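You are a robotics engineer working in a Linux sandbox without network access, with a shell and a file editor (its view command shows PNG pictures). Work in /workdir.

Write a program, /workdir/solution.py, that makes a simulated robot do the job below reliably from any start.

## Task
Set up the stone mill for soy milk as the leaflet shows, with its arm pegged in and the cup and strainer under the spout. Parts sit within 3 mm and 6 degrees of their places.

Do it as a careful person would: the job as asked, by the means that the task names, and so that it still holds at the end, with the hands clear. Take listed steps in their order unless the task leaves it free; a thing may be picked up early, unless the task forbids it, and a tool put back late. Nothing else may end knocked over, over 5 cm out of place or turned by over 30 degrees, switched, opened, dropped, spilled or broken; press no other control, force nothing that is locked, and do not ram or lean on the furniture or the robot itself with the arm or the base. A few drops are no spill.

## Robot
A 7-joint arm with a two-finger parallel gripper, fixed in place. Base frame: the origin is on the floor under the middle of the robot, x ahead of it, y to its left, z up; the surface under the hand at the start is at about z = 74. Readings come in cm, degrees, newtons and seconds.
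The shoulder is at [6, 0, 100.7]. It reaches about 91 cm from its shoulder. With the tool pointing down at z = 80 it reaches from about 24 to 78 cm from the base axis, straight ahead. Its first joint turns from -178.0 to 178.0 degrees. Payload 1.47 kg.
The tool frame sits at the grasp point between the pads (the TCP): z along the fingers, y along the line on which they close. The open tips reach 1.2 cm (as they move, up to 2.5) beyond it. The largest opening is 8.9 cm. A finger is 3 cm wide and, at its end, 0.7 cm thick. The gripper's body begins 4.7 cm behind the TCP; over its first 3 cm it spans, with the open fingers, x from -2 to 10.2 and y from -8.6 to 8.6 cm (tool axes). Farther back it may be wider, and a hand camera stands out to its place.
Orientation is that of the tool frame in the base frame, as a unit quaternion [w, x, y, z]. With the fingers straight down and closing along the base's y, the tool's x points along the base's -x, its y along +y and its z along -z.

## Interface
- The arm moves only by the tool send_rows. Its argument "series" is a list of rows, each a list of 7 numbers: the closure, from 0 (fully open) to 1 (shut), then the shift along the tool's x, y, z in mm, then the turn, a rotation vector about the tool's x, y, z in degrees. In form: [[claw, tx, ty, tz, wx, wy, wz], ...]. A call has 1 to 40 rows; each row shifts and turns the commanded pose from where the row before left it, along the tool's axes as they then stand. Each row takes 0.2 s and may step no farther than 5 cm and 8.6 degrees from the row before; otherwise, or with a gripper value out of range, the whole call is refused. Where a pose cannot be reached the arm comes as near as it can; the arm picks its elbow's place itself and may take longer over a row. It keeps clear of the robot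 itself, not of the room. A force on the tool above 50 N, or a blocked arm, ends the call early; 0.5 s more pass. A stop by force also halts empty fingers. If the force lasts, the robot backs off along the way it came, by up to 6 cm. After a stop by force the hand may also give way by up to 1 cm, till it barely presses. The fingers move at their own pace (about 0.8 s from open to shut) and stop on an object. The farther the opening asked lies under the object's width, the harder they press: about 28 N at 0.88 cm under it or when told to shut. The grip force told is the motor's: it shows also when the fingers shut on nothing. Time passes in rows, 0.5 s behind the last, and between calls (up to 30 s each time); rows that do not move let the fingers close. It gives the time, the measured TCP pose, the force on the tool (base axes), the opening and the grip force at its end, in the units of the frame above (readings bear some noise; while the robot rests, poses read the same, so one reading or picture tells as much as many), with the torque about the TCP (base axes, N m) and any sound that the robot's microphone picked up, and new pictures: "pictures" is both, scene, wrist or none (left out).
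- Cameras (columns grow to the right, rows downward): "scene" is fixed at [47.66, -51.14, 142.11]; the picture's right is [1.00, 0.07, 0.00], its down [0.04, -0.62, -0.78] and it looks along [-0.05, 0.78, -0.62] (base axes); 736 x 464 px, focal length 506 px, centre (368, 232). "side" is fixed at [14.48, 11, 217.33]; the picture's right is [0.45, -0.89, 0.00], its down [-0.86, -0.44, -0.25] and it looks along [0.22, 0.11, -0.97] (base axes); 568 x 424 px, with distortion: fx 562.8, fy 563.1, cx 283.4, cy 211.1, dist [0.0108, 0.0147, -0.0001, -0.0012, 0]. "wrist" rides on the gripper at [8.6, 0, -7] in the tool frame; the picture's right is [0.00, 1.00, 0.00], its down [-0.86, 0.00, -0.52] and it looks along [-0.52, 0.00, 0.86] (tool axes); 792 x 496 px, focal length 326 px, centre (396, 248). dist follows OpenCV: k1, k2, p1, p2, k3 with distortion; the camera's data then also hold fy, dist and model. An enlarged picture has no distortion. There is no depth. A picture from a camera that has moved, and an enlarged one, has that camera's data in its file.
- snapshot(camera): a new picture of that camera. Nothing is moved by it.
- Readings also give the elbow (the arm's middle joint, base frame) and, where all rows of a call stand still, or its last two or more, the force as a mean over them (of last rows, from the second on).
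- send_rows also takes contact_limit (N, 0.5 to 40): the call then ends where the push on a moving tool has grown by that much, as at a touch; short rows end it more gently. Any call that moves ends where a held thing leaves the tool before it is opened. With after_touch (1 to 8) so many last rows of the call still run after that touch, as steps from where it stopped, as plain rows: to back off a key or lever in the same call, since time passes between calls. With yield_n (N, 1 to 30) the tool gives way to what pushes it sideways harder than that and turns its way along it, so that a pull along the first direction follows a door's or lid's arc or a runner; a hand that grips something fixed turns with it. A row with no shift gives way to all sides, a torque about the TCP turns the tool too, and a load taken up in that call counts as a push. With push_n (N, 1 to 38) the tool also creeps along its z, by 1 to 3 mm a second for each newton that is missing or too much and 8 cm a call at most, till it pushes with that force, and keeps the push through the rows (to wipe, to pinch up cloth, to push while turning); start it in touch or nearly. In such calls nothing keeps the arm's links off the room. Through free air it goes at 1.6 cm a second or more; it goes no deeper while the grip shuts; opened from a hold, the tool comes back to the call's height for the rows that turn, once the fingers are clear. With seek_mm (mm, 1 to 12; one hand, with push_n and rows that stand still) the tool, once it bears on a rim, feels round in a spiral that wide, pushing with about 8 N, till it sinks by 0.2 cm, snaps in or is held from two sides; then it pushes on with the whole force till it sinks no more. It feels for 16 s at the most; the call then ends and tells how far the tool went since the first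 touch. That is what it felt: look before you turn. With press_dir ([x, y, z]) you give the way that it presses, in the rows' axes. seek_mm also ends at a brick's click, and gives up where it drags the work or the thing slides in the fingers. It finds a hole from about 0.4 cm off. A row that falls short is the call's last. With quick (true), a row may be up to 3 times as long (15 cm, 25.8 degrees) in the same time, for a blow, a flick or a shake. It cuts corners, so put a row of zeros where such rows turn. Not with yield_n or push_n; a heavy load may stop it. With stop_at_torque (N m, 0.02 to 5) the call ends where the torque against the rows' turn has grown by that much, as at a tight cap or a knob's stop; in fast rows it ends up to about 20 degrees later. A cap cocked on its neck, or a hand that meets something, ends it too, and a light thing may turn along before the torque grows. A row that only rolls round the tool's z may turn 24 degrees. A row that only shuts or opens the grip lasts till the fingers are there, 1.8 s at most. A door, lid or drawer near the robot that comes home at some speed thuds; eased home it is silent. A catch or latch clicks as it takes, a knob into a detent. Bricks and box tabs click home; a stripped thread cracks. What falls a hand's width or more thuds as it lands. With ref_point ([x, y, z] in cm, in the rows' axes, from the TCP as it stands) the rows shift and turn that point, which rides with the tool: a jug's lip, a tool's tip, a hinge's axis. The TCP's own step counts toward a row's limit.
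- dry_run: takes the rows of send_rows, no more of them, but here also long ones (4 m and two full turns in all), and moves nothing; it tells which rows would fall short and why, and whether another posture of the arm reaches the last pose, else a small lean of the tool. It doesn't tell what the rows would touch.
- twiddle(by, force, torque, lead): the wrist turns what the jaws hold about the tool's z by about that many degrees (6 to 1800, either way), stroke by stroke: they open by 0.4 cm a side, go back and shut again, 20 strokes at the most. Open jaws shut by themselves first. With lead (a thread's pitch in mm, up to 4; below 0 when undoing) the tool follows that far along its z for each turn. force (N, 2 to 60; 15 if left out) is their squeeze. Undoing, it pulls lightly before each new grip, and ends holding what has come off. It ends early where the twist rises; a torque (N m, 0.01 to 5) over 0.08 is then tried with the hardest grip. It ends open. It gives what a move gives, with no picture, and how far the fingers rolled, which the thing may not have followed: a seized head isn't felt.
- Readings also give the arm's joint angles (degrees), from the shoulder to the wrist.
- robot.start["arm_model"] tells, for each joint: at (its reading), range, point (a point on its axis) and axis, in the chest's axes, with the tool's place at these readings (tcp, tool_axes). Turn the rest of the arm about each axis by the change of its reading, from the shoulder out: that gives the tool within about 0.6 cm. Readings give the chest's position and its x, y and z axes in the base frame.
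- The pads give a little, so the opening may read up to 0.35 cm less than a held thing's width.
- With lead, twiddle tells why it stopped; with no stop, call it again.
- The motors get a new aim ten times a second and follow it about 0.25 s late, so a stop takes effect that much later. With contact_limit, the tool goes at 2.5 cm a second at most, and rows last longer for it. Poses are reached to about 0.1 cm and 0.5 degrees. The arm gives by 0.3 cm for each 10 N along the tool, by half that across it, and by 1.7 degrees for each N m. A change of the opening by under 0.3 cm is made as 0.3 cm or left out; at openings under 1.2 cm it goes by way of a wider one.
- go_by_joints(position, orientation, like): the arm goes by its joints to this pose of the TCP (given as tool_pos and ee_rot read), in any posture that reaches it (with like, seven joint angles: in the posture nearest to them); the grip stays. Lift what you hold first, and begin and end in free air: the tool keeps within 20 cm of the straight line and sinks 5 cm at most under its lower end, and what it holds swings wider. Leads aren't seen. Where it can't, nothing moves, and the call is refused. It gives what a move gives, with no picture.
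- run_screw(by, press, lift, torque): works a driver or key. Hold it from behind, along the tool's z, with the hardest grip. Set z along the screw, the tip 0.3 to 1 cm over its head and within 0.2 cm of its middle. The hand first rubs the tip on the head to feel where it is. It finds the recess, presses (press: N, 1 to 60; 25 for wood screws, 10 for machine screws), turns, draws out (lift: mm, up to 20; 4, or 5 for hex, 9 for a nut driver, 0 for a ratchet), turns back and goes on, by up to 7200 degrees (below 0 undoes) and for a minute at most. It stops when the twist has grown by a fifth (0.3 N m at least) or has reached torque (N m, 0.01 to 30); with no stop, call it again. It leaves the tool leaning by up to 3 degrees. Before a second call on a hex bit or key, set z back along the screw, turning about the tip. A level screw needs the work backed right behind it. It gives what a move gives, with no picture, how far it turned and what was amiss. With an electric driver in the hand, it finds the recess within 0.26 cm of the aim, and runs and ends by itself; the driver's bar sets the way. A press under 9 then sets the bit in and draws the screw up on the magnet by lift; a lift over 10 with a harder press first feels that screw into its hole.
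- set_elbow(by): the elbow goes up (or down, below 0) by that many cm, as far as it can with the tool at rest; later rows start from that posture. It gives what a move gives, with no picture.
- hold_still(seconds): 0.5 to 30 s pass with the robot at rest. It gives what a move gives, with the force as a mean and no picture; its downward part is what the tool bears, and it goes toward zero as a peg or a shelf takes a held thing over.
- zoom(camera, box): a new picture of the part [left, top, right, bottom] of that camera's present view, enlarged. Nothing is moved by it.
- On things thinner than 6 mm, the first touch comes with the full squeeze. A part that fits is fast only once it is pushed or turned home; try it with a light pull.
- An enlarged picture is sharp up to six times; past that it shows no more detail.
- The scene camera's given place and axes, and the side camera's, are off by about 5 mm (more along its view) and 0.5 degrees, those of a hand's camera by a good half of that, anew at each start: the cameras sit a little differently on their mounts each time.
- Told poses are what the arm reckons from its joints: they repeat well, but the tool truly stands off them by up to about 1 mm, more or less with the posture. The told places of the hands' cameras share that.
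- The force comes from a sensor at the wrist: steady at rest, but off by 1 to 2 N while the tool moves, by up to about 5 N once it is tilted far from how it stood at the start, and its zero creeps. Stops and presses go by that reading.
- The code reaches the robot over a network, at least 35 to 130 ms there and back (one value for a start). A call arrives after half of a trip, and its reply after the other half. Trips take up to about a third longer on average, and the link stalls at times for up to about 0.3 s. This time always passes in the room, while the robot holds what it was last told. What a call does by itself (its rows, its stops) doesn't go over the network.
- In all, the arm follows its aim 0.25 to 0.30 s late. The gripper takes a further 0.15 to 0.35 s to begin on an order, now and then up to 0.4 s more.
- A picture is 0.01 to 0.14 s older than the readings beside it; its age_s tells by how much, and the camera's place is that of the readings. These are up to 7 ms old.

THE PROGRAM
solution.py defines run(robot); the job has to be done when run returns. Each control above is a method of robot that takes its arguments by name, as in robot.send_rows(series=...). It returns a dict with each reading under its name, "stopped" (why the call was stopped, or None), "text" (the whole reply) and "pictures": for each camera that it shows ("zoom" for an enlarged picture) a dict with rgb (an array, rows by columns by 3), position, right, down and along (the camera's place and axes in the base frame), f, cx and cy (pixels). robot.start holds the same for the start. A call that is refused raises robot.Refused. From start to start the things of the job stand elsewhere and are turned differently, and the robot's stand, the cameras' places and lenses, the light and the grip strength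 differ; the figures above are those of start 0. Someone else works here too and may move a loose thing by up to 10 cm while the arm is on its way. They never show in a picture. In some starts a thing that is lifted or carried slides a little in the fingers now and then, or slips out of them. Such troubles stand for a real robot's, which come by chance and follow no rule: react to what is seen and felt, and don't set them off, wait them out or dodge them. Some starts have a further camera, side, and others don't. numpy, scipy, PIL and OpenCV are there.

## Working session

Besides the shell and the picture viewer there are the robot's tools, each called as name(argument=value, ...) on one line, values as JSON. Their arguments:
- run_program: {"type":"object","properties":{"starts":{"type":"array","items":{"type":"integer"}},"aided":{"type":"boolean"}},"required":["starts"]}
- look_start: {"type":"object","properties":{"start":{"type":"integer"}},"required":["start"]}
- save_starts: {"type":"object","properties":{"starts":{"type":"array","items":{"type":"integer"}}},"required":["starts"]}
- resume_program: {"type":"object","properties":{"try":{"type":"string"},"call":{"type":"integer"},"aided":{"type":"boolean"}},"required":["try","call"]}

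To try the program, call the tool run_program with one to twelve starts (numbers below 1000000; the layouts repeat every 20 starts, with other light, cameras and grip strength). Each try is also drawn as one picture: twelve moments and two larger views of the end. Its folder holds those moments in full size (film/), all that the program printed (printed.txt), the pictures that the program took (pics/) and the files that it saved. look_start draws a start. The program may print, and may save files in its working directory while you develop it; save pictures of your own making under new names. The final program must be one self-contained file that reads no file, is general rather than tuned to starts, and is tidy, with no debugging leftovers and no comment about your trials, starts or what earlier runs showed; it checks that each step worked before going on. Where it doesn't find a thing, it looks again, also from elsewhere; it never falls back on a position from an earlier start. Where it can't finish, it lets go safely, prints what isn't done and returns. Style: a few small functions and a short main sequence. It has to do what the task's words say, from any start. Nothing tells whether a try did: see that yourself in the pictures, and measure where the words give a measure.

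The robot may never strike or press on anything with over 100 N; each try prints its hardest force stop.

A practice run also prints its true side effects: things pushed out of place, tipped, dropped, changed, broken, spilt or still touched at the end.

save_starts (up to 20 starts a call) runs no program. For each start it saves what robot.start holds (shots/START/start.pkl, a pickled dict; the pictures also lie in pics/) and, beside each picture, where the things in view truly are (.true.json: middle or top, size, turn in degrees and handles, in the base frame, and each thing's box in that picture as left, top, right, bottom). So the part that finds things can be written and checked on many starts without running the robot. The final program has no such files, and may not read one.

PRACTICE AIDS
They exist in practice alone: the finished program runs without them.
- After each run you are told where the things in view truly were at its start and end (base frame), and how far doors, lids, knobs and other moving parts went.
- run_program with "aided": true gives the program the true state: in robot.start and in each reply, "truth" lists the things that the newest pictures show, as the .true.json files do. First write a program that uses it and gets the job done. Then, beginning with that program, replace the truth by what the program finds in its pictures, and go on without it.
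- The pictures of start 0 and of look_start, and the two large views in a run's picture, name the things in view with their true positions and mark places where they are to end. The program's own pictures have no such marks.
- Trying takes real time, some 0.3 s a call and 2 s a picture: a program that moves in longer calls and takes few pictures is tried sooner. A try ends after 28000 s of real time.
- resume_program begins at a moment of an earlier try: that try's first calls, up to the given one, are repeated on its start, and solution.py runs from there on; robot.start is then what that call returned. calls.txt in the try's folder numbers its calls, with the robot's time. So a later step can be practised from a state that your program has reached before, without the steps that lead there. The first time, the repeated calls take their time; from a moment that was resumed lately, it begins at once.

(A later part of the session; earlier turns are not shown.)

View /tmp/m.png

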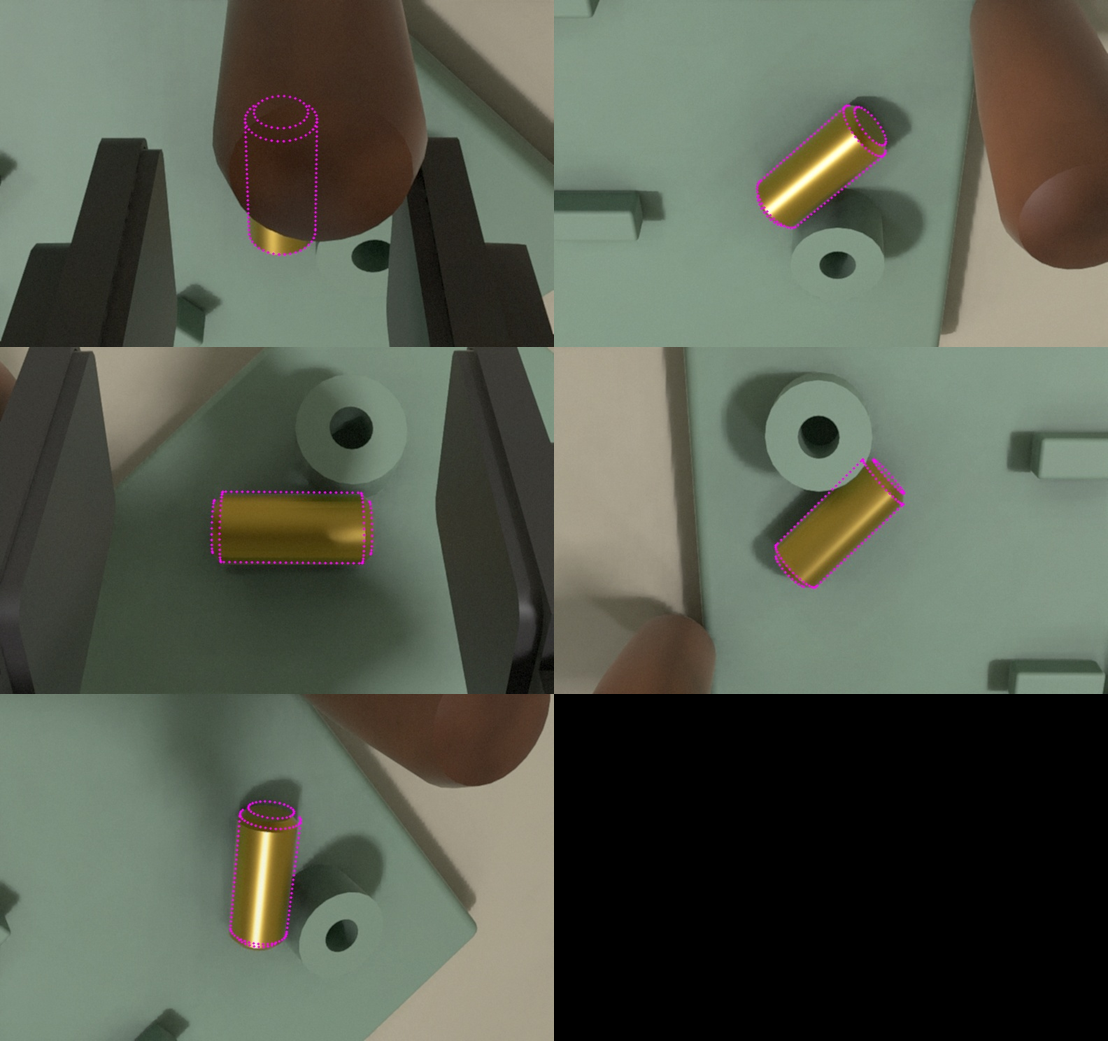

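```bash
cd /workdir; wc -l src/*.py; cat src/i_work.py
```

```text
  281 src/a_geometry.py
  154 src/b_models.py
  155 src/c_vision.py
  236 src/d_search.py
   66 src/e_arm.py
  149 src/f_plan.py
  168 src/g_rig.py
  299 src/h_look.py
  380 src/i_work.py
 1888 total


# ---------------------------------------------------------------- handling parts

def nosing(inside, lift=0.0, pitch=0.0):
    """The mill's arm in the frame of its seat, with its tip so far inside the socket, raised, and nose up."""
    return shift(SEATS["arm"].depth - inside, 0, lift) @ turn(Y, pitch)


def site_at(rig, name, T, seated=False, ignoring=()):
    """The site of a part at a pose, or at its seat."""
    if name in ROUND and abs(T[2, 2]) < 0.999:
        T = T @ turn(Z, heading_of(T[2, :3]))
    approach = [T @ nosing(*stop, 10) @ inverse(T) for stop in ((0, -0.2), (-2, 1.5)) if seated and name == "arm"]
    others, fall = rig.others(name, *ignoring), SEATS[name].fall * seated
    return Site(T @ SYMMETRIES[name], SHAPES[name], rig.table, others, fall, approach)


def plan(rig, name, *sites):
    return plan_grasp(name, sites, rig.arm, rig.posture(), rig.noise)


def last_look(rig, name, lying):
    """The pose of the part under the hand, measured again unless something hides it."""
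    body, others = Body(SHAPES[name], lying), rig.others(name)
    view = rig.picture(body.centre, body.shape.radius + 1.5)
    if not in_sight(body, view, others):
        return lying
    seen = fit(body, [view], others, (0.3, 0.2, 0.1, 0.05), (0.05, 0.05, 0.05, 0.005, 0.005, 0.005))
    if not borne_out(seen, [view], others) or np.linalg.norm(seen.centre - body.centre) > 0.35:
        raise Trouble("it has moved")
    return seen.pose


def take_hold(rig, name, grasp, lying):
    """Shuts the fingers on the part that lies at this pose."""
    rig.grip(grasp.width + 2 * grasp.gap)
    travel(rig, shift(z=4) @ lying @ grasp.tool)
    lying = last_look(rig, name, lying)
    tool = lying @ grasp.tool
    for height, pace in (1.5, 0.5), (0.5, 0.2), (0, 0.1):
        if not rig.glide(shift(z=height) @ tool, pace, contact_limit=4) and rig.tool()[2, 3] > tool[2, 3] + 0.2:
            raise Trouble("the fingers met something")
    rig.grip(0)
    if not -0.55 < rig.reading["grip_width"] - grasp.width < 0.4:
        rig.grip(grasp.width + 2 * grasp.gap)
        raise Trouble("the grip is not as wide as it should be")
    rig.held, rig.held_name, rig.grasp, rig.taken_from = Body(SHAPES[name], inverse(grasp.tool)), name, grasp, lying
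    rig.mounted.discard(name)
    del rig.things[name]


def let_go(rig):
    rig.unload()
    rig.grip(rig.grasp.width + 2 * rig.grasp.gap)
    rig.glide(shift(z=3) @ rig.tool(), 0.6)


def slid_pose(body, view, others):
    """The best-supported of the poses to which a part may have slid or swung between the pads, after its support."""
    held = inverse(view.tool) @ body.pose
    slid = [fit(Body(body.shape, view.tool @ shift(x, 0, z) @ turn(Y, degrees) @ held), [view], others, (0.35, 0.2))
            for x, z, degrees in product((-1.4, -0.7, 0, 0.7, 1.4), (-0.7, 0, 0.7, 1.4), range(-30, 31, 15))]
    return best_fit(sorted(slid, key=lambda rival: -edge_support(rival, [view], others, 0.1))[:6], [view], others)


def measure_held(rig):
    """Measures how the part sits in the fingers."""
    view = rig.picture(apply(rig.tool(), rig.held.centre), rig.held.shape.radius + 1.5)
    first, others = view.hand.pop(), rig.others()
    if not in_sight(first, view, others):
        return
    body = fit(first, [view], others, (0.3, 0.2, 0.15, 0.1, 0.07, 0.05, 0.03), NEAR)
    if edge_support(body, [view], others, power=0) < 0.7:
        strength, rival = slid_pose(first, view, others)
        if strength > support(body, [view], others) + 0.04 + 0.08 * np.linalg.norm(rival.centre - body.centre):
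            body = fit(rival, [view], others, (0.05, 0.03), NEAR)
    if not borne_out(body, [view], others):
        raise Trouble("it has slipped")
    rig.held = Body(body.shape, inverse(view.tool) @ body.pose)


def lower_in(rig, goal, depth, slack):
    """Lowers the tool to the goal, feeling round for the hole if the part meets its rim; says whether it got in."""
    for short in 0.5, 0.2:
        rig.glide(shift(z=depth + short) @ goal, 0.1, contact_limit=5)
    rig.glide(shift(z=-slack) @ goal, 0.1, contact_limit=4)
    if rig.tool()[2, 3] > goal[2, 3] + 0.25:
        rig.send([np.zeros(6)] * 3, push_n=8, seek_mm=3, press_dir=rig.down())
    return rig.tool()[2, 3] < goal[2, 3] + 0.3


def probe_in(rig, goal, depth, slack):
    """Feels for the hole with light touches, at the goal and round it; says whether the part got in."""
    for aim in [goal] + [pose(offset) @ goal for offset in circle(0.15, 0, 1)[::3, :3]]:
        for short in 0.35, 0.25:
            rig.glide(shift(z=depth + short) @ aim, 0.1)
        rig.glide(shift(z=depth / 3) @ aim, 0.04, contact_limit=2.5)
        if rig.tool()[2, 3] < aim[2, 3] + 0.6 * depth:
            rig.glide(shift(z=-slack) @ aim, 0.06, contact_limit=4)
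        if rig.tool()[2, 3] < aim[2, 3] + 0.3:
            return True
    return False


def slide_in(rig, seat, tool_at):
    """Noses the arm into its socket, lowers it onto the floor, levels it and slides it home; says whether it got in."""
    def tip():
        """How far inside the socket, and how high, the tip is."""
        x, _, z = apply(inverse(seat) @ rig.tool(), rig.held.pose[:3, 3])
        return SEATS["arm"].depth - x, z

    rig.glide(tool_at(nosing(-0.3, 0.3, 10)), 0.1, contact_limit=5)
    rig.glide(tool_at(nosing(0.3, 0.3, 10)), 0.04, contact_limit=2.5)
    rig.glide(tool_at(nosing(tip()[0], -0.2, 10)), 0.04, contact_limit=2.5)
    floor = tip()[1] - 0.04
    for inside, lift, pitch in (0.5, floor, 5), (0.9, floor, 0), (2.3, floor / 2, 0), (SEATS["arm"].depth + 0.15, 0, 0):
        rig.glide(tool_at(nosing(inside, lift, pitch)), 0.07, contact_limit=5)
        if tip()[0] < inside - 0.35:
            break
    if tip()[0] > 2:
        return True
    rig.glide(pose((tip()[0] + 1) * seat[:3, 0]) @ rig.tool(), 0.2)
    return False


def square_up(rig):
    """With the mill's arm or its handle in the fingers, turns the stone till the arm points as the leaflet shows."""
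    degrees = -swivel_of(rig)
    rig.glide(swivel(rig, degrees) @ rig.tool(), 0.1, contact_limit=10)
    note_swivel(rig, degrees)


def line_up(rig, name, site, tool_at, near):
    """Measures the held part and its seat, and brings the part to the near pose before the seat."""
    measure_held(rig)
    if not refit_bearer(rig, name, [rig.picture(site.poses[0][:3, 3], 9 if SEATS[name].on == "basin" else 6)]):
        raise Trouble("its seat has moved")
    if site.relief.hand_rise(tool_at(np.eye(4))[None], rig.grasp.width, np.inf, (0.05, 0.2))[0] > site.fall + 0.3:
        raise Trouble("as it now sits in the fingers, the hand has no room")
    rig.glide(tool_at(near), 0.3, contact_limit=5)
    if not rig.is_at(tool_at(near), 0.8):
        raise Trouble("the way to its seat is blocked")
    measure_held(rig)


def insert(rig, name, site, goal):
    """Brings the held part to its seat, turned as at the goal, lines it up by sight and feels it in."""
    def tool_at(offset):
        return seat_of(rig, name) @ offset @ spin @ rig.held.back

    spin, depth = inverse(seat_of(rig, name)) @ goal, SEATS[name].depth
    far, near = (nosing(-gap, 0.3 + gap / 2, 10) if name == "arm" else shift(z=depth + gap) for gap in (1.5, 0.8))
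    travel(rig, tool_at(far))
    for _ in range(3):
        line_up(rig, name, site, tool_at, near)
        if name == "arm":
            got_in = slide_in(rig, seat_of(rig, name), tool_at)
        else:
            # A firm push on the handle would tip the stone, and one on the spout would turn it in the fingers.
            feel_in = probe_in if name in ("handle", "spout") else lower_in
            fall = min(site.rise(tool_at(np.eye(4))[None], rig.grasp)[0], site.fall)
            got_in = feel_in(rig, tool_at(shift(z=fall)), depth - fall, 0 if fall else 0.25)
        if got_in:
            if name in ("arm", "handle"):
                square_up(rig)
            return let_go(rig)
        rig.glide(tool_at(far), 0.3)
    raise Trouble("it does not go in")


def parking_spots(rig, name):
    """A few free, flat spots for the part, at an easy reach."""
    relief = Relief(rig.table, rig.others(name))
    spots = apply(rig.table, np.mgrid[-42:49:3, -31:20:3, :1].reshape(3, -1).T)
    spots[:, 2] = relief.top(spots, 0.45)
    rims = spots[:, None] + circle(SHAPES[name].radius + 1, 0, 1)[:, :3]
    flat = (abs(relief.top(rims, 0.45) - spots[:, 2:]).max(1) < 0.1) & (spots[:, 2] < TABLE + 1.5)
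    crowding = sum(np.minimum(relief.top(spots, margin) - spots[:, 2], 6) for margin in (4, 7.5, 11))
    reach = np.linalg.norm((spots - rig.arm.shoulder)[:, :2], axis=1)
    costs = crowding + abs(reach - 48) / 4 + 3 * rig.noise(len(spots))
    costs[~flat | (np.linalg.norm(spots - rig.things[name].centre, axis=1) < 7)] = np.inf
    for _ in range(3):
        spot = spots[costs.argmin()]
        costs[np.linalg.norm(spots - spot, axis=1) < 10] = np.inf
        yield spot


def parking_poses(rig, name):
    """Poses, after their costs, in which the part rests as it is best taken from, or else as it does now."""
    shape = SHAPES[name]
    lying = [turn(Z, side) @ turn(Y, 90) @ turn(Z, 180) for side in (0, 70, -70)]
    handy = lying if name in PINS else [np.eye(4), turn(Z, 90)] + lying[1:] * (name != "arm")
    unturned = [(10, pose(rotation=rig.things[name].pose[:3, :3]))] * (name not in PINS)
    for spot in parking_spots(rig, name):
        inward = turn(Z, heading_of(rig.arm.shoulder - spot))
        for cost, turned in [(0, inward @ T) for T in handy] + unturned:
            turned = turned @ pose(-shape.centre)
            yield cost, pose(spot + (0.1 - apply(turned, shape.creases[:, :3])[:, 2].min()) * Z) @ turned


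def set_down(rig, T):
    """Lowers the held part to this pose, or till it touches, and lets go."""
    travel(rig, shift(z=2) @ T @ rig.held.back)
    with suppress(Trouble):
        measure_held(rig)
    if rig.held:
        rig.glide(shift(z=1.6) @ T @ rig.held.back, 0.3, contact_limit=5)
        rig.glide(shift(z=-0.4) @ T @ rig.held.back, 0.1, contact_limit=3)
        let_go(rig)


def park(rig, name, lying, seat=None):
    """Moves a part to a free spot, from which it can go on to its seat if that is given; says whether it could."""
    options = []
    for extra, T in parking_poses(rig, name):
        site = site_at(rig, name, T)
        cost, grasp, poses = plan(rig, name, lying, site)
        if grasp:
            options.append((extra + cost + (plan(rig, name, site, seat)[0] if seat else 0), grasp, poses))
            if options[-1][0] < 9:
                break
    if options:
        _, grasp, (start, goal) = min(options, key=lambda option: option[0])
        take_hold(rig, name, grasp, start)
        set_down(rig, goal)
    return bool(options)


def drag(rig, name):
    """Presses the shut fingers on the part and draws it to where it has more room; says whether there was a way."""
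    body, relief = rig.things[name], Relief(rig.table, rig.others(name))
    skin = body.skin()[:, :3]
    top = skin[(skin[:, 2] - 0.2 * np.linalg.norm((skin - body.centre)[:, :2], axis=1)).argmax()]
    leans = 0, 25, 45, 65
    tools = np.vstack([pose(top) @ SPINS @ shift(-0.3) @ turn(Y, 180 + lean) @ shift(1.5, 0, -tip_reach(0))
                       for lean in leans])
    ways = np.tile(SPINS[:, :3, 0], (len(leans), 1))
    costs = stance_costs(rig.arm, rig.posture(), relief, tools)[1] + 2 * rig.noise(len(tools))
    costs += 0.5 * np.maximum(np.linalg.norm((top + 4 * ways - rig.arm.shoulder)[:, :2], axis=1) - 62, 0)
    for length in 0.5, 2, 4:
        costs += 3 * np.clip(relief.top(skin + length * ways[:, None], 0.45) - skin[:, 2].min(), 0, 2).mean(1)
        drawn = np.array([pose((length - 0.5) * way) for way in ways]) @ tools
        costs[relief.hand_rise(drawn, 0, 0.1) > 0.1] = np.inf
    if np.isfinite(costs.min()):
        tool, way = tools[costs.argmin()], ways[costs.argmin()]
        rig.grip(0)
        travel(rig, shift(z=1.5) @ tool)
        rig.glide(shift(z=0.3) @ tool, 0.2, contact_limit=4)
        stroke = [pose(max(length, 0) * way) @ tool for length in np.arange(-1.6, 4.1, 0.2)]
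        rig.follow(stroke, push_n=4, press_dir=rig.down())
        rig.glide(shift(z=2) @ rig.tool(), 0.2)
    return np.isfinite(costs.min())


def make_room(rig, name):
    """Drags a part that the fingers can't get at into the open, or parks the loose part that is in their way."""
    body = rig.things[name]
    loose = [other for other in list(SEATS)[list(SEATS).index(name) + 1:] if other in rig.things]
    alone, crowded = (plan(rig, name, site_at(rig, name, body.pose, ignoring=gone))[1] for gone in (loose, ()))
    if (crowded or not alone) and drag(rig, name):
        return
    gaps = {other: rig.things[other].distance(body.skin()[:, :3], 30).min() for other in loose}
    for other in sorted((other for other in loose if gaps[other] < 12), key=gaps.get)[:2]:
        if inspect(rig, other) and park(rig, other, site_at(rig, other, rig.things[other].pose)):
            return
    raise Trouble("the fingers can't get at it")


def adjust(rig, name):
    """Takes the arm or its handle where it sits, and moves it to where it belongs."""
    _, grasp, poses = plan(rig, name, site_at(rig, name, rig.things[name].pose))
    if not grasp:
        raise Trouble("the fingers can't get at it")
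    take_hold(rig, name, grasp, poses[0])
    if name == "arm" and "peg" not in rig.mounted:
        seat = seat_of(rig, name)
        jutting = seat[:3, 0] @ (poses[0] - seat)[:3, 3]
        rig.glide(pose(-(jutting + 0.1) * seat[:3, 0]) @ rig.tool(), 0.07, contact_limit=8)
    square_up(rig)
    let_go(rig)


def advance(rig, name):
    """Takes the part to its seat, or else to where it is more easily taken from."""
    if np.less(misfit(rig, name), {"arm": (2.6, 15), "handle": (0.28, 5)}.get(name, 0)).all():
        return adjust(rig, name)
    if name == "arm" and "peg" in rig.things and misfit(rig, "peg")[0] < 1:
        return park(rig, "peg", site_at(rig, "peg", rig.things["peg"].pose))
    lying, seat = site_at(rig, name, rig.things[name].pose), site_at(rig, name, seat_of(rig, name), True)
    cost, grasp, poses = plan(rig, name, lying, seat)
    if cost > 6 + 2 * rig.luck and plan(rig, name, lying)[1] and park(rig, name, lying, seat):
        return
    if not grasp:
        return make_room(rig, name)
    take_hold(rig, name, grasp, poses[0])
    insert(rig, name, seat, poses[1])


def recover(rig, name):
    """After a trouble: puts back what is held, finds that part again, and looks at all that may have been moved."""
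    if rig.held:
        set_down(rig, rig.taken_from)
    dropped, rig.dropped = rig.dropped, None
    if dropped:
        search(rig, dropped)
    survey_mill(rig)
    for mat, names in HOMES.items():
        if name in names and rig.luck > 0.3:
            survey_parts(rig, set(names) - rig.mounted, rig.things[mat].centre)


def mount(rig, name):
    """Looks for the part, and lists it as mounted if it is in its seat; else moves it on."""
    if name not in rig.things or not inspect(rig, name):
        search(rig, name)
    if is_seated(rig, name):
        rig.mounted.add(name)
    else:
        advance(rig, name)


def missing(rig):
    return [name for name in SEATS if name not in rig.mounted]


def assemble(rig):
    """Works on the first part that is missing, till none is."""
    goes, troubled = Counter(), False
    while missing(rig):
        name = missing(rig)[0]
        rig.luck = 0.12 * goes[name]
        goes[name] += 1
        if goes[name] > 18:
            raise Trouble(f"the {name} could not be put in place")
        try:
            (recover if troubled or rig.dropped else mount)(rig, name)
            troubled = False
        except (Trouble, rig.robot.Refused):
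            troubled = True


def survey(rig):
    """Finds the room and the parts, with other views if it fails."""
    for attempt in range(3):
        rig.luck = attempt
        with suppress(Trouble, rig.robot.Refused):
            survey_room(rig)
            for mat in "mat", "rack":
                survey_parts(rig, HOMES[mat], rig.things[mat].centre)
            return
    raise Trouble("the mill is not found")


def stand_clear(rig):
    """Puts back what is still held, or else lowers it where it is, and raises the hand."""
    with suppress(Trouble, rig.robot.Refused):
        if rig.held:
            set_down(rig, rig.taken_from)
    with suppress(Trouble, rig.robot.Refused):
        if rig.held:
            rig.glide(shift(z=TABLE - rig.tool()[2, 3]) @ rig.tool(), 0.2, contact_limit=3)
            let_go(rig)
    with suppress(Trouble, rig.robot.Refused):
        lift_clear(rig, relief_of(rig))


def run(robot):
    rig = Rig(robot)
    try:
        survey(rig)
        for _ in range(3):
            assemble(rig)
            survey_mill(rig)
            if not missing(rig):
                break
    except Exception as trouble:
        print(f"Stopped: {trouble!r}.")
    stand_clear(rig)
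    print(f"Not seen in place: {', '.join(missing(rig))}." if missing(rig) else "The mill is set up.")
```

```bash
cd /workdir; cat src/h_look.py
```

```text
# ---------------------------------------------------------------- looking

def viewpoints(rig, centre, radius, distance, before, name, slants):
    """The best tool poses from which to see a place, or the named thing there, from a side unlike the views before."""
    relief = relief_of(rig)
    aims = np.array([pose(centre) @ turn(Z, side) @ turn(Y, slant) @ turn(Z, roll) @ turn(X, 180)
                     for side, slant, roll in product(range(0, 360, 45), slants, range(0, 360, 45))])
    tools = aims @ shift(z=-distance) @ turn(X, -12) @ inverse(MOUNT)
    tools = tools[clearance_rise(rig, relief, tools) < -0.5]
    costs = stance_costs(rig.arm, rig.posture(), relief, tools)[1] + rig.noise(len(tools))
    points = rig.things[name].skin()[:, :3] if name else centre + circle(radius / 2, 0, 1)[:, :3]
    for k in np.flatnonzero(np.isfinite(costs)):
        camera = tools[k] @ MOUNT
        hidden = [body.hides(points[::len(points) // 20 + 1], camera[:3, 3]) for body in rig.others(name)]
        costs[k] += 4 * np.any(hidden, 0).mean()
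        for view in before:
            costs[k] += 0.04 * max(55 - angle(view.eye - centre, camera[:3, 3] - centre), 0)
            costs[k] += 0.015 * max(85 - angle(view.camera[:3, 0], camera[:3, 0]), 0)
    return tools[np.argsort(costs)[:min(4, np.isfinite(costs).sum())]]


def look_at(rig, centre, radius, distance, before=(), name=None, slants=(15, 35)):
    """Takes a picture from the best viewpoint that the arm gets to, farther off and more aslant if need be."""
    for farther, more in (0, ()), (6, (45,)), (14, (40, 55)):
        for tool in viewpoints(rig, centre, radius, distance + farther, before, name, slants + more):
            with suppress(Trouble):
                travel(rig, tool)
                return rig.picture(centre, radius)
    raise Trouble("no place to look from")


def views_of(rig, centre, radius, distance, count, **options):
    views = []
    for _ in range(count):
        views.append(look_at(rig, centre, radius, distance, views, **options))
    return views


def glimpse_basin(rig):
    """Finds the basin from where the hand starts, or else from high up to either side."""
    view = View(rig.robot.start["pictures"]["wrist"], width=rig.reading["grip_width"])
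    ahead = heading_of(rig.tool()[:3, 3] - rig.arm.shoulder)
    for side in 0, -35, 35, -70, 70, 0:
        view.white = table_white(view)
        strength, basin = find("basin", [view], [], ground_grid(view.eye, 70, 1))
        if strength > 0.9:
            return basin
        way = turn(Z, ahead + side)[:3, 0]
        view = look_at(rig, (rig.arm.shoulder + 36 * way) * (1, 1, 0) + TABLE * Z, 60, 52, slants=(0,))
    raise Trouble("the basin is not found")


def levelled(basin):
    return Body(basin.shape, shift(*basin.pose[:2, 3], TABLE) @ turn(Z, heading_of(basin.pose[:3, 0])))


def survey_basin(rig):
    """Finds the basin and calibrates the wrist camera on it; gives it, and wide views round it."""
    centre = glimpse_basin(rig).centre
    wide, close = [look_at(rig, centre, 60, 48, slants=(10,))], []
    rig.white = wide[0].white = table_white(wide[0])
    for _ in range(3):
        close.append(look_at(rig, centre, 17, 37, close, slants=(22,)))
        wide.append(rig.picture(centre, 60))
    strength, basin = find("basin", wide, [], ground_grid(centre, 25, 1))
    if strength < 0.5:
        raise Trouble("the basin is not found")
    basin, mounting = calibrate(levelled(basin), close + wide)
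    if edge_support(basin, close, []) < 0.35:
        raise Trouble("the basin's edges don't fit")
    rig.mounting = mounting
    return basin, wide


def survey_room(rig):
    """Finds the basin, the table under it, and the mats and the leaflet round it."""
    basin, views = survey_basin(rig)
    rig.table, rig.things = find_table(basin, views, rig.arm.shoulder), {"basin": basin}
    views += [look_at(rig, apply(rig.table, (x, -15, 0)), 60, 48, slants=(10,)) for x in (-25, 25)]
    furniture = find_furniture(basin, views, rig.table)
    if min(edge_support(body, views, [basin], 0.15, 0) for body in furniture.values()) < 0.35:
        raise Trouble("the mats or the leaflet are not found")
    rig.things |= furniture


def ground_round(rig, centre, reach):
    """A grid over the table round the centre, at the height of what a loose thing may rest on."""
    ground = ground_grid(centre, reach, 0.4)
    bases = [body for key, body in rig.things.items() if key not in SEATS or key in rig.mounted]
    ground[..., 2] = Relief(rig.table, bases).top(ground, 0.45)
    ground[(abs(apply(inverse(rig.table), ground)[..., :2]) > np.divide(TABLE_SIZE, 2)).any(2), 2] = -1e3
    return ground


def survey_parts(rig, names, centre, least=SURE):
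    """Looks over the part of the table round the centre for the named parts, large ones first; says which it saw."""
    views, seen = views_of(rig, centre, 24, 42, 2, slants=(12, 24)), []
    for name in sorted(names, key=lambda key: -len(SHAPES[key].skin) * SHAPES[key].step ** 2):
        strength, body = find(name, views, rig.others(name), ground_round(rig, centre, 28))
        if strength > least:
            rig.things[name] = body
            seen.append(name)
    return seen


def presence(body, views, others):
    """Up to 1: how well the part of the body that should show has its colours."""
    likes = [0.0]
    for view in views:
        skin, paint = body.skin()[::3], body.shape.paint[::3]
        seen = (unit(view.eye - skin[:, :3]) * skin[:, 3:]).sum(1) > 0.3
        seen[seen] = view.shows(skin[seen, :3], [body, *others])
        if seen.any():
            chroma = view.chroma(view.project(skin[seen, :3])[None])[0]
            likes += list(np.choose(paint[seen], [likeness(chroma, colour) for colour in body.shape.colours]))
    return np.mean(likes)


def borne_out(body, views, others):
    edges = edge_support(body, views, others, power=0)
    return edges > 0.5 or edges > 0.25 and edges + presence(body, views, others) > 0.6


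def identified(body, views, others):
    """A stricter test, for a thing that may be anywhere but inside another."""
    if not borne_out(body, views, others) or any(other.distance(body.centre[None])[0] < -0.3 for other in others):
        return False
    likely = edge_support(body, views, others, power=0) + presence(body, views, others) > 1.05
    return likely or support(body, views, others) > SURE


def in_sight(body, view, others):
    return len(view.visible_edges(body, others)) > 0.08 * len(body.shape.creases)


def has_bearer(rig, name):
    return SEATS[name].on in rig.mounted | {"basin"}


def seat_of(rig, name):
    """The pose in which the part sits on its bearer: the arm, with either face up, or a thing that stands level."""
    bearer = rig.things[SEATS[name].on]
    if name == "handle":
        return bearer.pose @ turn(X, 180 * (bearer.pose[2, 2] < 0)) @ SEATS[name].pose
    return bearer.turned(align(bearer.pose[:3, 2], Z)).pose @ SEATS[name].pose


def misfit(rig, name):
    """How far (cm, degrees) a part is from its seat, whichever of its like sides is up."""
    body, seat = rig.things[name], seat_of(rig, name)
    tilt, turned = (angle(body.pose[:3, axis], seat[:3, axis]) for axis in (2, 0))
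    if name in ("pivot", "arm"):
        tilt = min(tilt, 180 - tilt)
    return np.linalg.norm(body.centre - apply(seat, body.shape.centre)), max(tilt, turned * (name not in ROUND))


def swivel_of(rig):
    """By how many degrees the mill's arm, held or not, points past the way that the leaflet shows."""
    arm = rig.things["arm"].pose if "arm" in rig.things else rig.tool() @ rig.held.pose
    return heading_of(apply(inverse(seat_of(rig, "stone")) @ arm, (8.2, 0, 0)))


def is_seated(rig, name):
    jutting = (inverse(seat_of(rig, name)) @ rig.things[name].pose)[0, 3]
    if name == "arm" and "peg" not in rig.mounted and jutting > 0.15:
        return False
    if name == "handle" and abs(swivel_of(rig)) > 1.1:
        return False
    limits = {"pivot": (0.45, 20), "peg": (0.28, 12), "stone": (0.28, 10), "strainer": (0.36, 5)}
    return np.less(misfit(rig, name), limits.get(name, (0.28, 5))).all()


def swivel(rig, degrees):
    """The move that turns things about the stone's axis."""
    return rig.things["stone"].pose @ turn(Z, degrees) @ rig.things["stone"].back


def carry_along(rig, names, move):
    for name in names:
        rig.things[name] = Body(SHAPES[name], move @ rig.things[name].pose)


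def note_swivel(rig, degrees):
    carry_along(rig, rig.mounted & {"stone", "arm", "peg", "handle"}, swivel(rig, degrees))


def follow_tip(rig, name):
    """The arm or the peg, with its tip in the stone, tells how far that has been turned."""
    crossing, farthest = {"arm": ((1.9, 0, 0), 6.2), "peg": ((0, 0, 0.485), 4.1)}[name]
    x, y, z = apply(rig.things["stone"].back @ rig.things[name].pose, crossing)
    if 3.3 < np.hypot(x, y) < farthest and abs(z - 2.085) < 0.4:
        note_swivel(rig, heading_of((x, y)))


def follow_mark(rig, mark, views, others, least):
    """Looks whether the stone has been turned a little, by a body that turns with it, if that shows well enough."""
    turned = {degrees: Body(mark.shape, swivel(rig, degrees) @ mark.pose) for degrees in np.arange(-12, 12.1, 0.4)}
    strength, degrees = max((edge_support(body, views, others, 0.07), degrees) for degrees, body in turned.items())
    if strength > least:
        note_swivel(rig, degrees)


def refit_bearer(rig, name, views):
    """Measures anew the thing that bears the named part; says whether it is where it was, as far as it shows."""
    on = SEATS[name].on
    if not any(in_sight(rig.things[on], view, rig.others(on)) for view in views):
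        return True
    if on == "arm":
        follow_mark(rig, rig.things[on], views, rig.others(on), 0.3)
    doubt = 0.1, 0.1, 0.05, 0.002, 0.002, 0.02 if on == "arm" else 0.002
    body = fit(rig.things[on], views, rig.others(on), (0.3, 0.2, 0.1, 0.07, 0.05, 0.03), doubt)
    if not borne_out(body, views, rig.others(on)):
        return False
    rig.things[on] = body
    if on == "stone" and "peg" not in rig.mounted:
        follow_mark(rig, Body(PEG_HOLE, body.pose), views, rig.others(), 0.7)
    return True


def measured(rig, name, views, at_seat):
    """The part as the views show it; where poses fit them about alike, the one in its seat or as it was thought."""
    aim, others = rig.things[name], rig.others(name)
    strength, body = polish(name, best_fit([aim], views, others), views, others)
    if at_seat and name != "stone":
        snug = fit(Body(aim.shape, seat_of(rig, name)), views, others, (0.2, 0.1, 0.07, 0.05), NEAR)
        if support(snug, views, others) > strength - 0.03:
            strength, body = support(snug, views, others), snug
    if edge_support(body, views, others, power=0) < 0.6:
        rival = find(name, views, others, ground_round(rig, aim.centre, 6))
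        if rival[0] > max(strength + 0.1, SURE):
            return rival[1]
    return body


def inspect(rig, name):
    """Measures a part closely from two sides, starting from where it is thought to be; says whether it is there."""
    for _ in range(2):
        aim = rig.things[name]
        at_seat = has_bearer(rig, name) and misfit(rig, name)[0] < 2
        radius, distance = max(aim.shape.radius + 2, 6 * at_seat), 17 + 1.2 * aim.shape.radius
        views = views_of(rig, aim.centre, radius, distance, 2, name=name)
        body = measured(rig, name, views, at_seat)
        if not identified(body, views, rig.others(name)):
            return False
        rig.things[name] = body
        if np.linalg.norm(body.centre - aim.centre) < 2:
            break
    if name in ("arm", "peg") and "stone" in rig.mounted:
        follow_tip(rig, name)
    if at_seat:
        refit_bearer(rig, name, views)
    return True


def search(rig, name):
    """Looks for a part round where it was last, on its mat, then all over the table."""
    homes = [mat for mat in HOMES if name in HOMES[mat]]
    areas = [rig.things[key].centre for key in (name, *homes) if key in rig.things]
    for centre in areas + list(apply(rig.table, [(x, y, 0) for y in (-18, 12) for x in (0, -36, 36)])):
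        with suppress(Trouble):
            if survey_parts(rig, [name], centre, 0.7) and inspect(rig, name):
                return
        rig.things.pop(name, None)
    raise Trouble("it is not found")


def follow_basin(rig, views):
    """Looks whether the basin stands where it did; if not, finds it, and moves what is mounted along with it."""
    old, others = rig.things["basin"], rig.others("basin")
    basin = fit(best_heading(old, views, others), views, others, (0.3, 0.2, 0.1, 0.07, 0.05), LEVEL)
    if not borne_out(basin, views, others):
        strength, basin = find("basin", views, [], ground_grid(old.centre, 20, 1))
        if strength < 0.6:
            raise Trouble("the basin is not found")
        basin = fit(levelled(basin), views, [], (0.5, 0.3, 0.2, 0.1), LEVEL)
        basin = fit(best_heading(basin, views, []), views, [], (0.2, 0.1, 0.07, 0.05), LEVEL)
    if (abs(as_step(old.back @ basin.pose)) > (0.2, 0.2, 1, 1, 1, 0.01)).any():
        carry_along(rig, ["basin", *rig.mounted], basin.pose @ old.back)


def survey_mill(rig):
    """Looks over the mill, and unlists the mounted parts that are in sight but don't show in their seats."""
    views = views_of(rig, rig.things["basin"].centre, 24, 42, 3)
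    follow_basin(rig, views)
    if "arm" in rig.mounted:
        follow_mark(rig, rig.things["arm"], views, rig.others("arm"), 0.3)
    for name in [name for name in SEATS if name in rig.mounted and COVERS.get(name) not in rig.mounted]:
        others = rig.others(name)
        if not has_bearer(rig, name):
            rig.mounted.remove(name)
        elif any(in_sight(rig.things[name], view, others) for view in views):
            fits = [fit(rig.things[name], views, others, (*coarse, 0.07, 0.05), NEAR)
                    for coarse in ((), (0.3, 0.2, 0.1))]
            body = max(fits, key=lambda rival: edge_support(rival, views, others))
            rig.things[name] = spun_to_holes(body, views, others)[1] if name == "stone" else body
            if not (borne_out(rig.things[name], views, others) and is_seated(rig, name)):
                rig.mounted.remove(name)
```

```bash
cd /workdir; ls; d=$(ls -d */026_start787 2>/dev/null || find . -maxdepth 3 -name '026_start787'); echo $d; head -c 6000 $d/log.txt; cat dev/f.sh; cat dev/br.sh
```

```text
dev
pics
runs
shots
solution.py
src
start0
summ.py
runs/026_start787
    0 c0 survey_room
    5 c0  find basin 1.02 [43.3 42.7 80.1]
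   53 c22  find basin 1.05 [43.3 42.9 79.9]
  156 c28 mounting [1.2 -0.1 5.0]mm[-0.0 -0.0 -0.0] basin [39.63 40.64 74.00]
  156 c28 survey_parts
  220 c37  find cup 1.14 [74.7 19.2 77.2]
  254 c37  find hopper 1.43 [57.5 32.4 77.5]
  279 c37  find strainer 1.39 [63.6 10.1 76.7]
  342 c37  find spout 1.51 [55.1 15.3 76.3]
  342 c37 survey_parts
  438 c47  find stone 1.31 [34.8 61.8 77.2]
  538 c47  find arm 1.41 [15.9 60.2 75.6]
  575 c47  find handle 1.64 [8.1 73.2 74.3]
  613 c47  find peg 1.54 [27.9 67.3 76.3]
  628 c47  find pivot 1.62 [12.1 67.3 76.5]
  628 c47 ===== pivot
  658 c54 seen pivot True col 0.91 edge 0.84 [12.23 67.31 76.41] tilt 0.2 yaw -0.0 | truth[12.2 67.3 76.4] 0 34.0
  675 c54 plan pivot 2 2.16 g 1.45 w 1.2 gap 0.8 tilt 0 beta 0 at [-0.80 0.00 3.95]
  675 c54 take_hold pivot
  683 c55  grip 2.8 -> 2.86 0.1 F [-0.1 0.3 0.1]
  687 c58  seen pivot True col 0.90 edge 0.92 [12.23 67.31 76.41] tilt 0.2 yaw -105.0 | truth[12.2 67.3 76.4] 0 34.0
  689 c59  glide True miss [0.5 0.7 -0.0] [0.1 0.1 0.0] F [-0.2 0.2 0.4]
  690 c60  glide True miss [0.6 -0.4 -0.3] [0.1 0.1 0.0] F [0.0 0.0 0.2]
  691 c61  glide True miss [-0.3 -0.2 0.2] [-0.2 -0.2 -0.1] F [0.0 0.2 0.1]
  693 c62  grip 0 -> 1.16 28.1 F [0.1 0.4 0.4]
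  693 c62 insert pivot
  695 c63  glide True miss [-0.0 0.3 0.4] [0.1 0.1 0.0] F [0.0 0.1 -0.3]
  699 c65  ! send_rows | wrist_force: [0.1, -0.2, 0.5] | stopped in row 7: the held thing left the tool; the commanded pose is now t |
  700 c66  TROUBLE it has slipped out
  700 c66 recover pivot
  700 c66  search pivot
  700 c66   survey_parts
  718 c73    find pivot 1.57 [14.8 70.6 75.6]
  739 c82   seen pivot True col 0.89 edge 0.78 [14.96 70.57 75.59] tilt 89.4 yaw 90.3 | truth[14.9 70.5 75.6] 90 -90.0
  739 c82  survey_mill
  774 c94   seen basin True col 0.72 edge 0.53 [43.15 43.13 79.88] tilt 0.0 yaw 34.8 | truth[43.3 43.1 79.9] 0 35.0
  793 c102 seen pivot True col 0.83 edge 0.86 [14.95 70.56 75.59] tilt 90.0 yaw 89.7 | truth[14.9 70.5 75.6] 90 -90.0
  811 c102 plan pivot 2 5.36 g 2.74 w 1.2 gap 0.8 tilt 0 beta 90 at [2.05 0.00 3.64]
  811 c102 take_hold pivot
  815 c103  grip 2.8 -> 2.79 0.1 F [-0.3 0.1 0.2]
  819 c106  seen pivot False col -0.75 edge 0.34 [14.94 70.55 75.58] tilt 90.0 yaw -0.3 | truth[14.9 70.5 75.6] 90 -90.0
  820 c106  TROUBLE it has moved
  820 c106 recover pivot
  820 c106  survey_mill
  849 c119   seen basin True col 0.78 edge 0.56 [43.20 43.12 79.90] tilt 0.0 yaw 34.9 | truth[43.3 43.1 79.9] 0 35.0
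  849 c119  survey_parts
  872 c128   find stone 1.15 [36.0 61.6 76.0]
  898 c128   find arm 1.41 [15.9 60.1 75.7]
  912 c128   find handle 1.63 [10.1 71.1 77.6]
  927 c128   find peg 1.57 [27.9 67.3 76.3]
  935 c128   find pivot 1.46 [14.8 70.6 75.5]
  966 c136 seen pivot True col 0.83 edge 0.65 [14.91 70.57 75.54] tilt 90.4 yaw 89.1 | truth[14.9 70.5 75.6] 90 -90.0
  970 c136 plan pivot 2 30.00
  972 c136 plan pivot 1 9.68 g 5.22 w 2.8 gap 0.8 tilt 60 beta 90 at [-1.12 2.64 1.40]
  972 c136 park pivot
  978 c136  plan pivot 2 10.02 g 5.22 w 2.8 gap 0.8 tilt 60 beta 90 at [-1.12 2.64 1.40]
  983 c136  plan pivot 2 4.99 g 2.00 w 1.2 gap 0.8 tilt 0 beta 90 at [2.05 0.00 3.32]
  990 c136  plan pivot 2 10.36 g 5.22 w 2.8 gap 0.8 tilt 60 beta 90 at [1.12 2.64 1.40]
 1004 c136  plan pivot 2 4.66 g 1.67 w 1.2 gap 0.8 tilt 0 beta 90 at [2.05 0.00 3.00]
 1016 c136  plan pivot 2 10.08 g 5.22 w 2.8 gap 0.8 tilt 60 beta 90 at [1.12 2.64 1.40]
 1027 c136  plan pivot 2 4.84 g 2.00 w 1.2 gap 0.8 tilt 0 beta 90 at [2.05 0.00 -0.52]
 1036 c136  plan pivot 2 30.00
 1045 c136  plan pivot 2 10.47 g 5.22 w 2.8 gap 0.8 tilt 60 beta 90 at [-1.12 2.64 1.40]
 1049 c136  plan pivot 2 30.00
 1052 c136  plan pivot 2 10.28 g 5.22 w 2.8 gap 0.8 tilt 60 beta 90 at [1.12 2.64 1.40]
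 1058 c136  plan pivot 2 30.00
 1065 c136  plan pivot 2 30.00
 1078 c136  plan pivot 2 12.34 g 5.22 w 2.8 gap 0.8 tilt 60 beta 90 at [-1.12 2.64 1.40]
 1089 c136  plan pivot 2 30.00
 1097 c136  plan pivot 2 12.28 g 5.22 w 2.8 gap 0.8 tilt 60 beta 90 at [1.12 2.64 1.40]
 1105 c136  plan pivot 2 30.00
 1105 c136  take_hold pivot
 1123 c137   grip 4.4 -> 4.39 0.1 F [-0.4 0.3 0.3]
 1132 c144   seen pivot True col 0.92 edge 0.81 [15.00 70.48 75.52] tilt 90.4 yaw 88.4 | truth[14.9 70.5 75.6] 90 -90.0
 1133 c145   glide True miss [-0.0 -0.4 0.2] [0.0 0.2 -0.1] F [-0.4 0.2 0.4]
 1134 c146   glide True miss [0.1 0.1 0.3] [-0.1 -0.3 -0.1] F [-0.2 0.4 0.4]
 1136 c147   glide True miss [0.5 -0.4 -0.2] [-0.1 -0.3 -0.1] F [-0.2 0.2 0.6]
 1138 c148   grip 0 -> 0.0 22.4 F [-0.1 0.3 0.7]
 1139 c149   grip 4.4 -> 4.45 0.0 F [-0.1 0.4 0.7]
 1139 c149   TROUBLE the grip is not as wide as it should be
 1139 c149 recover pivot
 1139 c149  survey_mill
 1142 c150   glide True miss [-0.5 0.9 -0.1] [0.0 -0.0 0.1] F [-0.2 0.2 0.3]
 1167 c164   seen basin True col 0.72 edge 0.52 [43.20 43.11 79.89] tilt 0.0 yaw 34.9 | truth[43.3 43.1 79.9] 0 35.0
 1167 c164  survey_parts
 1202 c175   find stone 1.33 [34.7 61.8 77.2]
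 1239 c175   find arm 1.55 [15.9 60.2 75.8]
 1256 c175   find handle 1.65 [10.2 71.1 77.6]
 1270 c175   find peg 1.48 [28.0 67.5 76.1]
 1278 c175   find pivot 1.53 [14.1 71.5 75.6]
 1311 c183 seen pivot True col 0.93 edge 0.82 [14.12 71.42 75.56] tilt 89.9 yaw -115.0 | truth[14.1 71.3 75.6] 90 -116.0
 1315 c183 plan pivot 2 30.00
 1318 c183 plan pivot 1 30.00
 1318 c183 make_room pivot
 1322 c183  plan pivot 1 3.93 g 3.08 w 1.2 gap 0.8 tilt 15 beta 75 at [2.42 0.00 -0.32]
 1325 c183  plan pivot 1 30.00
 1344 c192  seen handle True col 0.85 edge 0.62 [10.21 71.01 77.54] tilt 0.2 yaw 0.0 | truth[10.2 71.0 77.6] 0 66.0
 1344 c192  park handle
 1347 c192   plan handle 2 5.08 g 1.37 w 2.2 gap 0.8 tilt 45 beta 45 at [2.01 0.00 4.52]
 1347 c192   take_hold handle
 1350 c193    grip 3.8 -> 3.84 0.0 F [-0.3 0.1 0.5]
 1355 c197    seen handle True col 0.84 edge 0.89 [10.21 71.01 77.51] tilt 0.3 yaw -165.0 | truth[10.2 71.0 77.6] 0 66.0
 1356 c198    glide True mif () 
{ 
    sed 's/^ *[0-9]* //; s/the force on the tool changed by as much as was asked; t/LIMIT/' runs/$1/log.txt | awk -v a=$2 -v b=$3 '{n=substr($1,2)+0; if(n>=a&&n<=b)print}' | cut -c1-${4:-165}
}
#!/bin/bash
for r in "$@"; do echo "#### $r"; sed 's/^ *[0-9]* //' /workdir/runs/$r/log.txt | grep "TROUBLE\|seated.*False\|False col\|seek\|REFUSED\|TRUTH\|park\|adjust\|Error\|drag\|make_room" | cut -c1-140; done
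```

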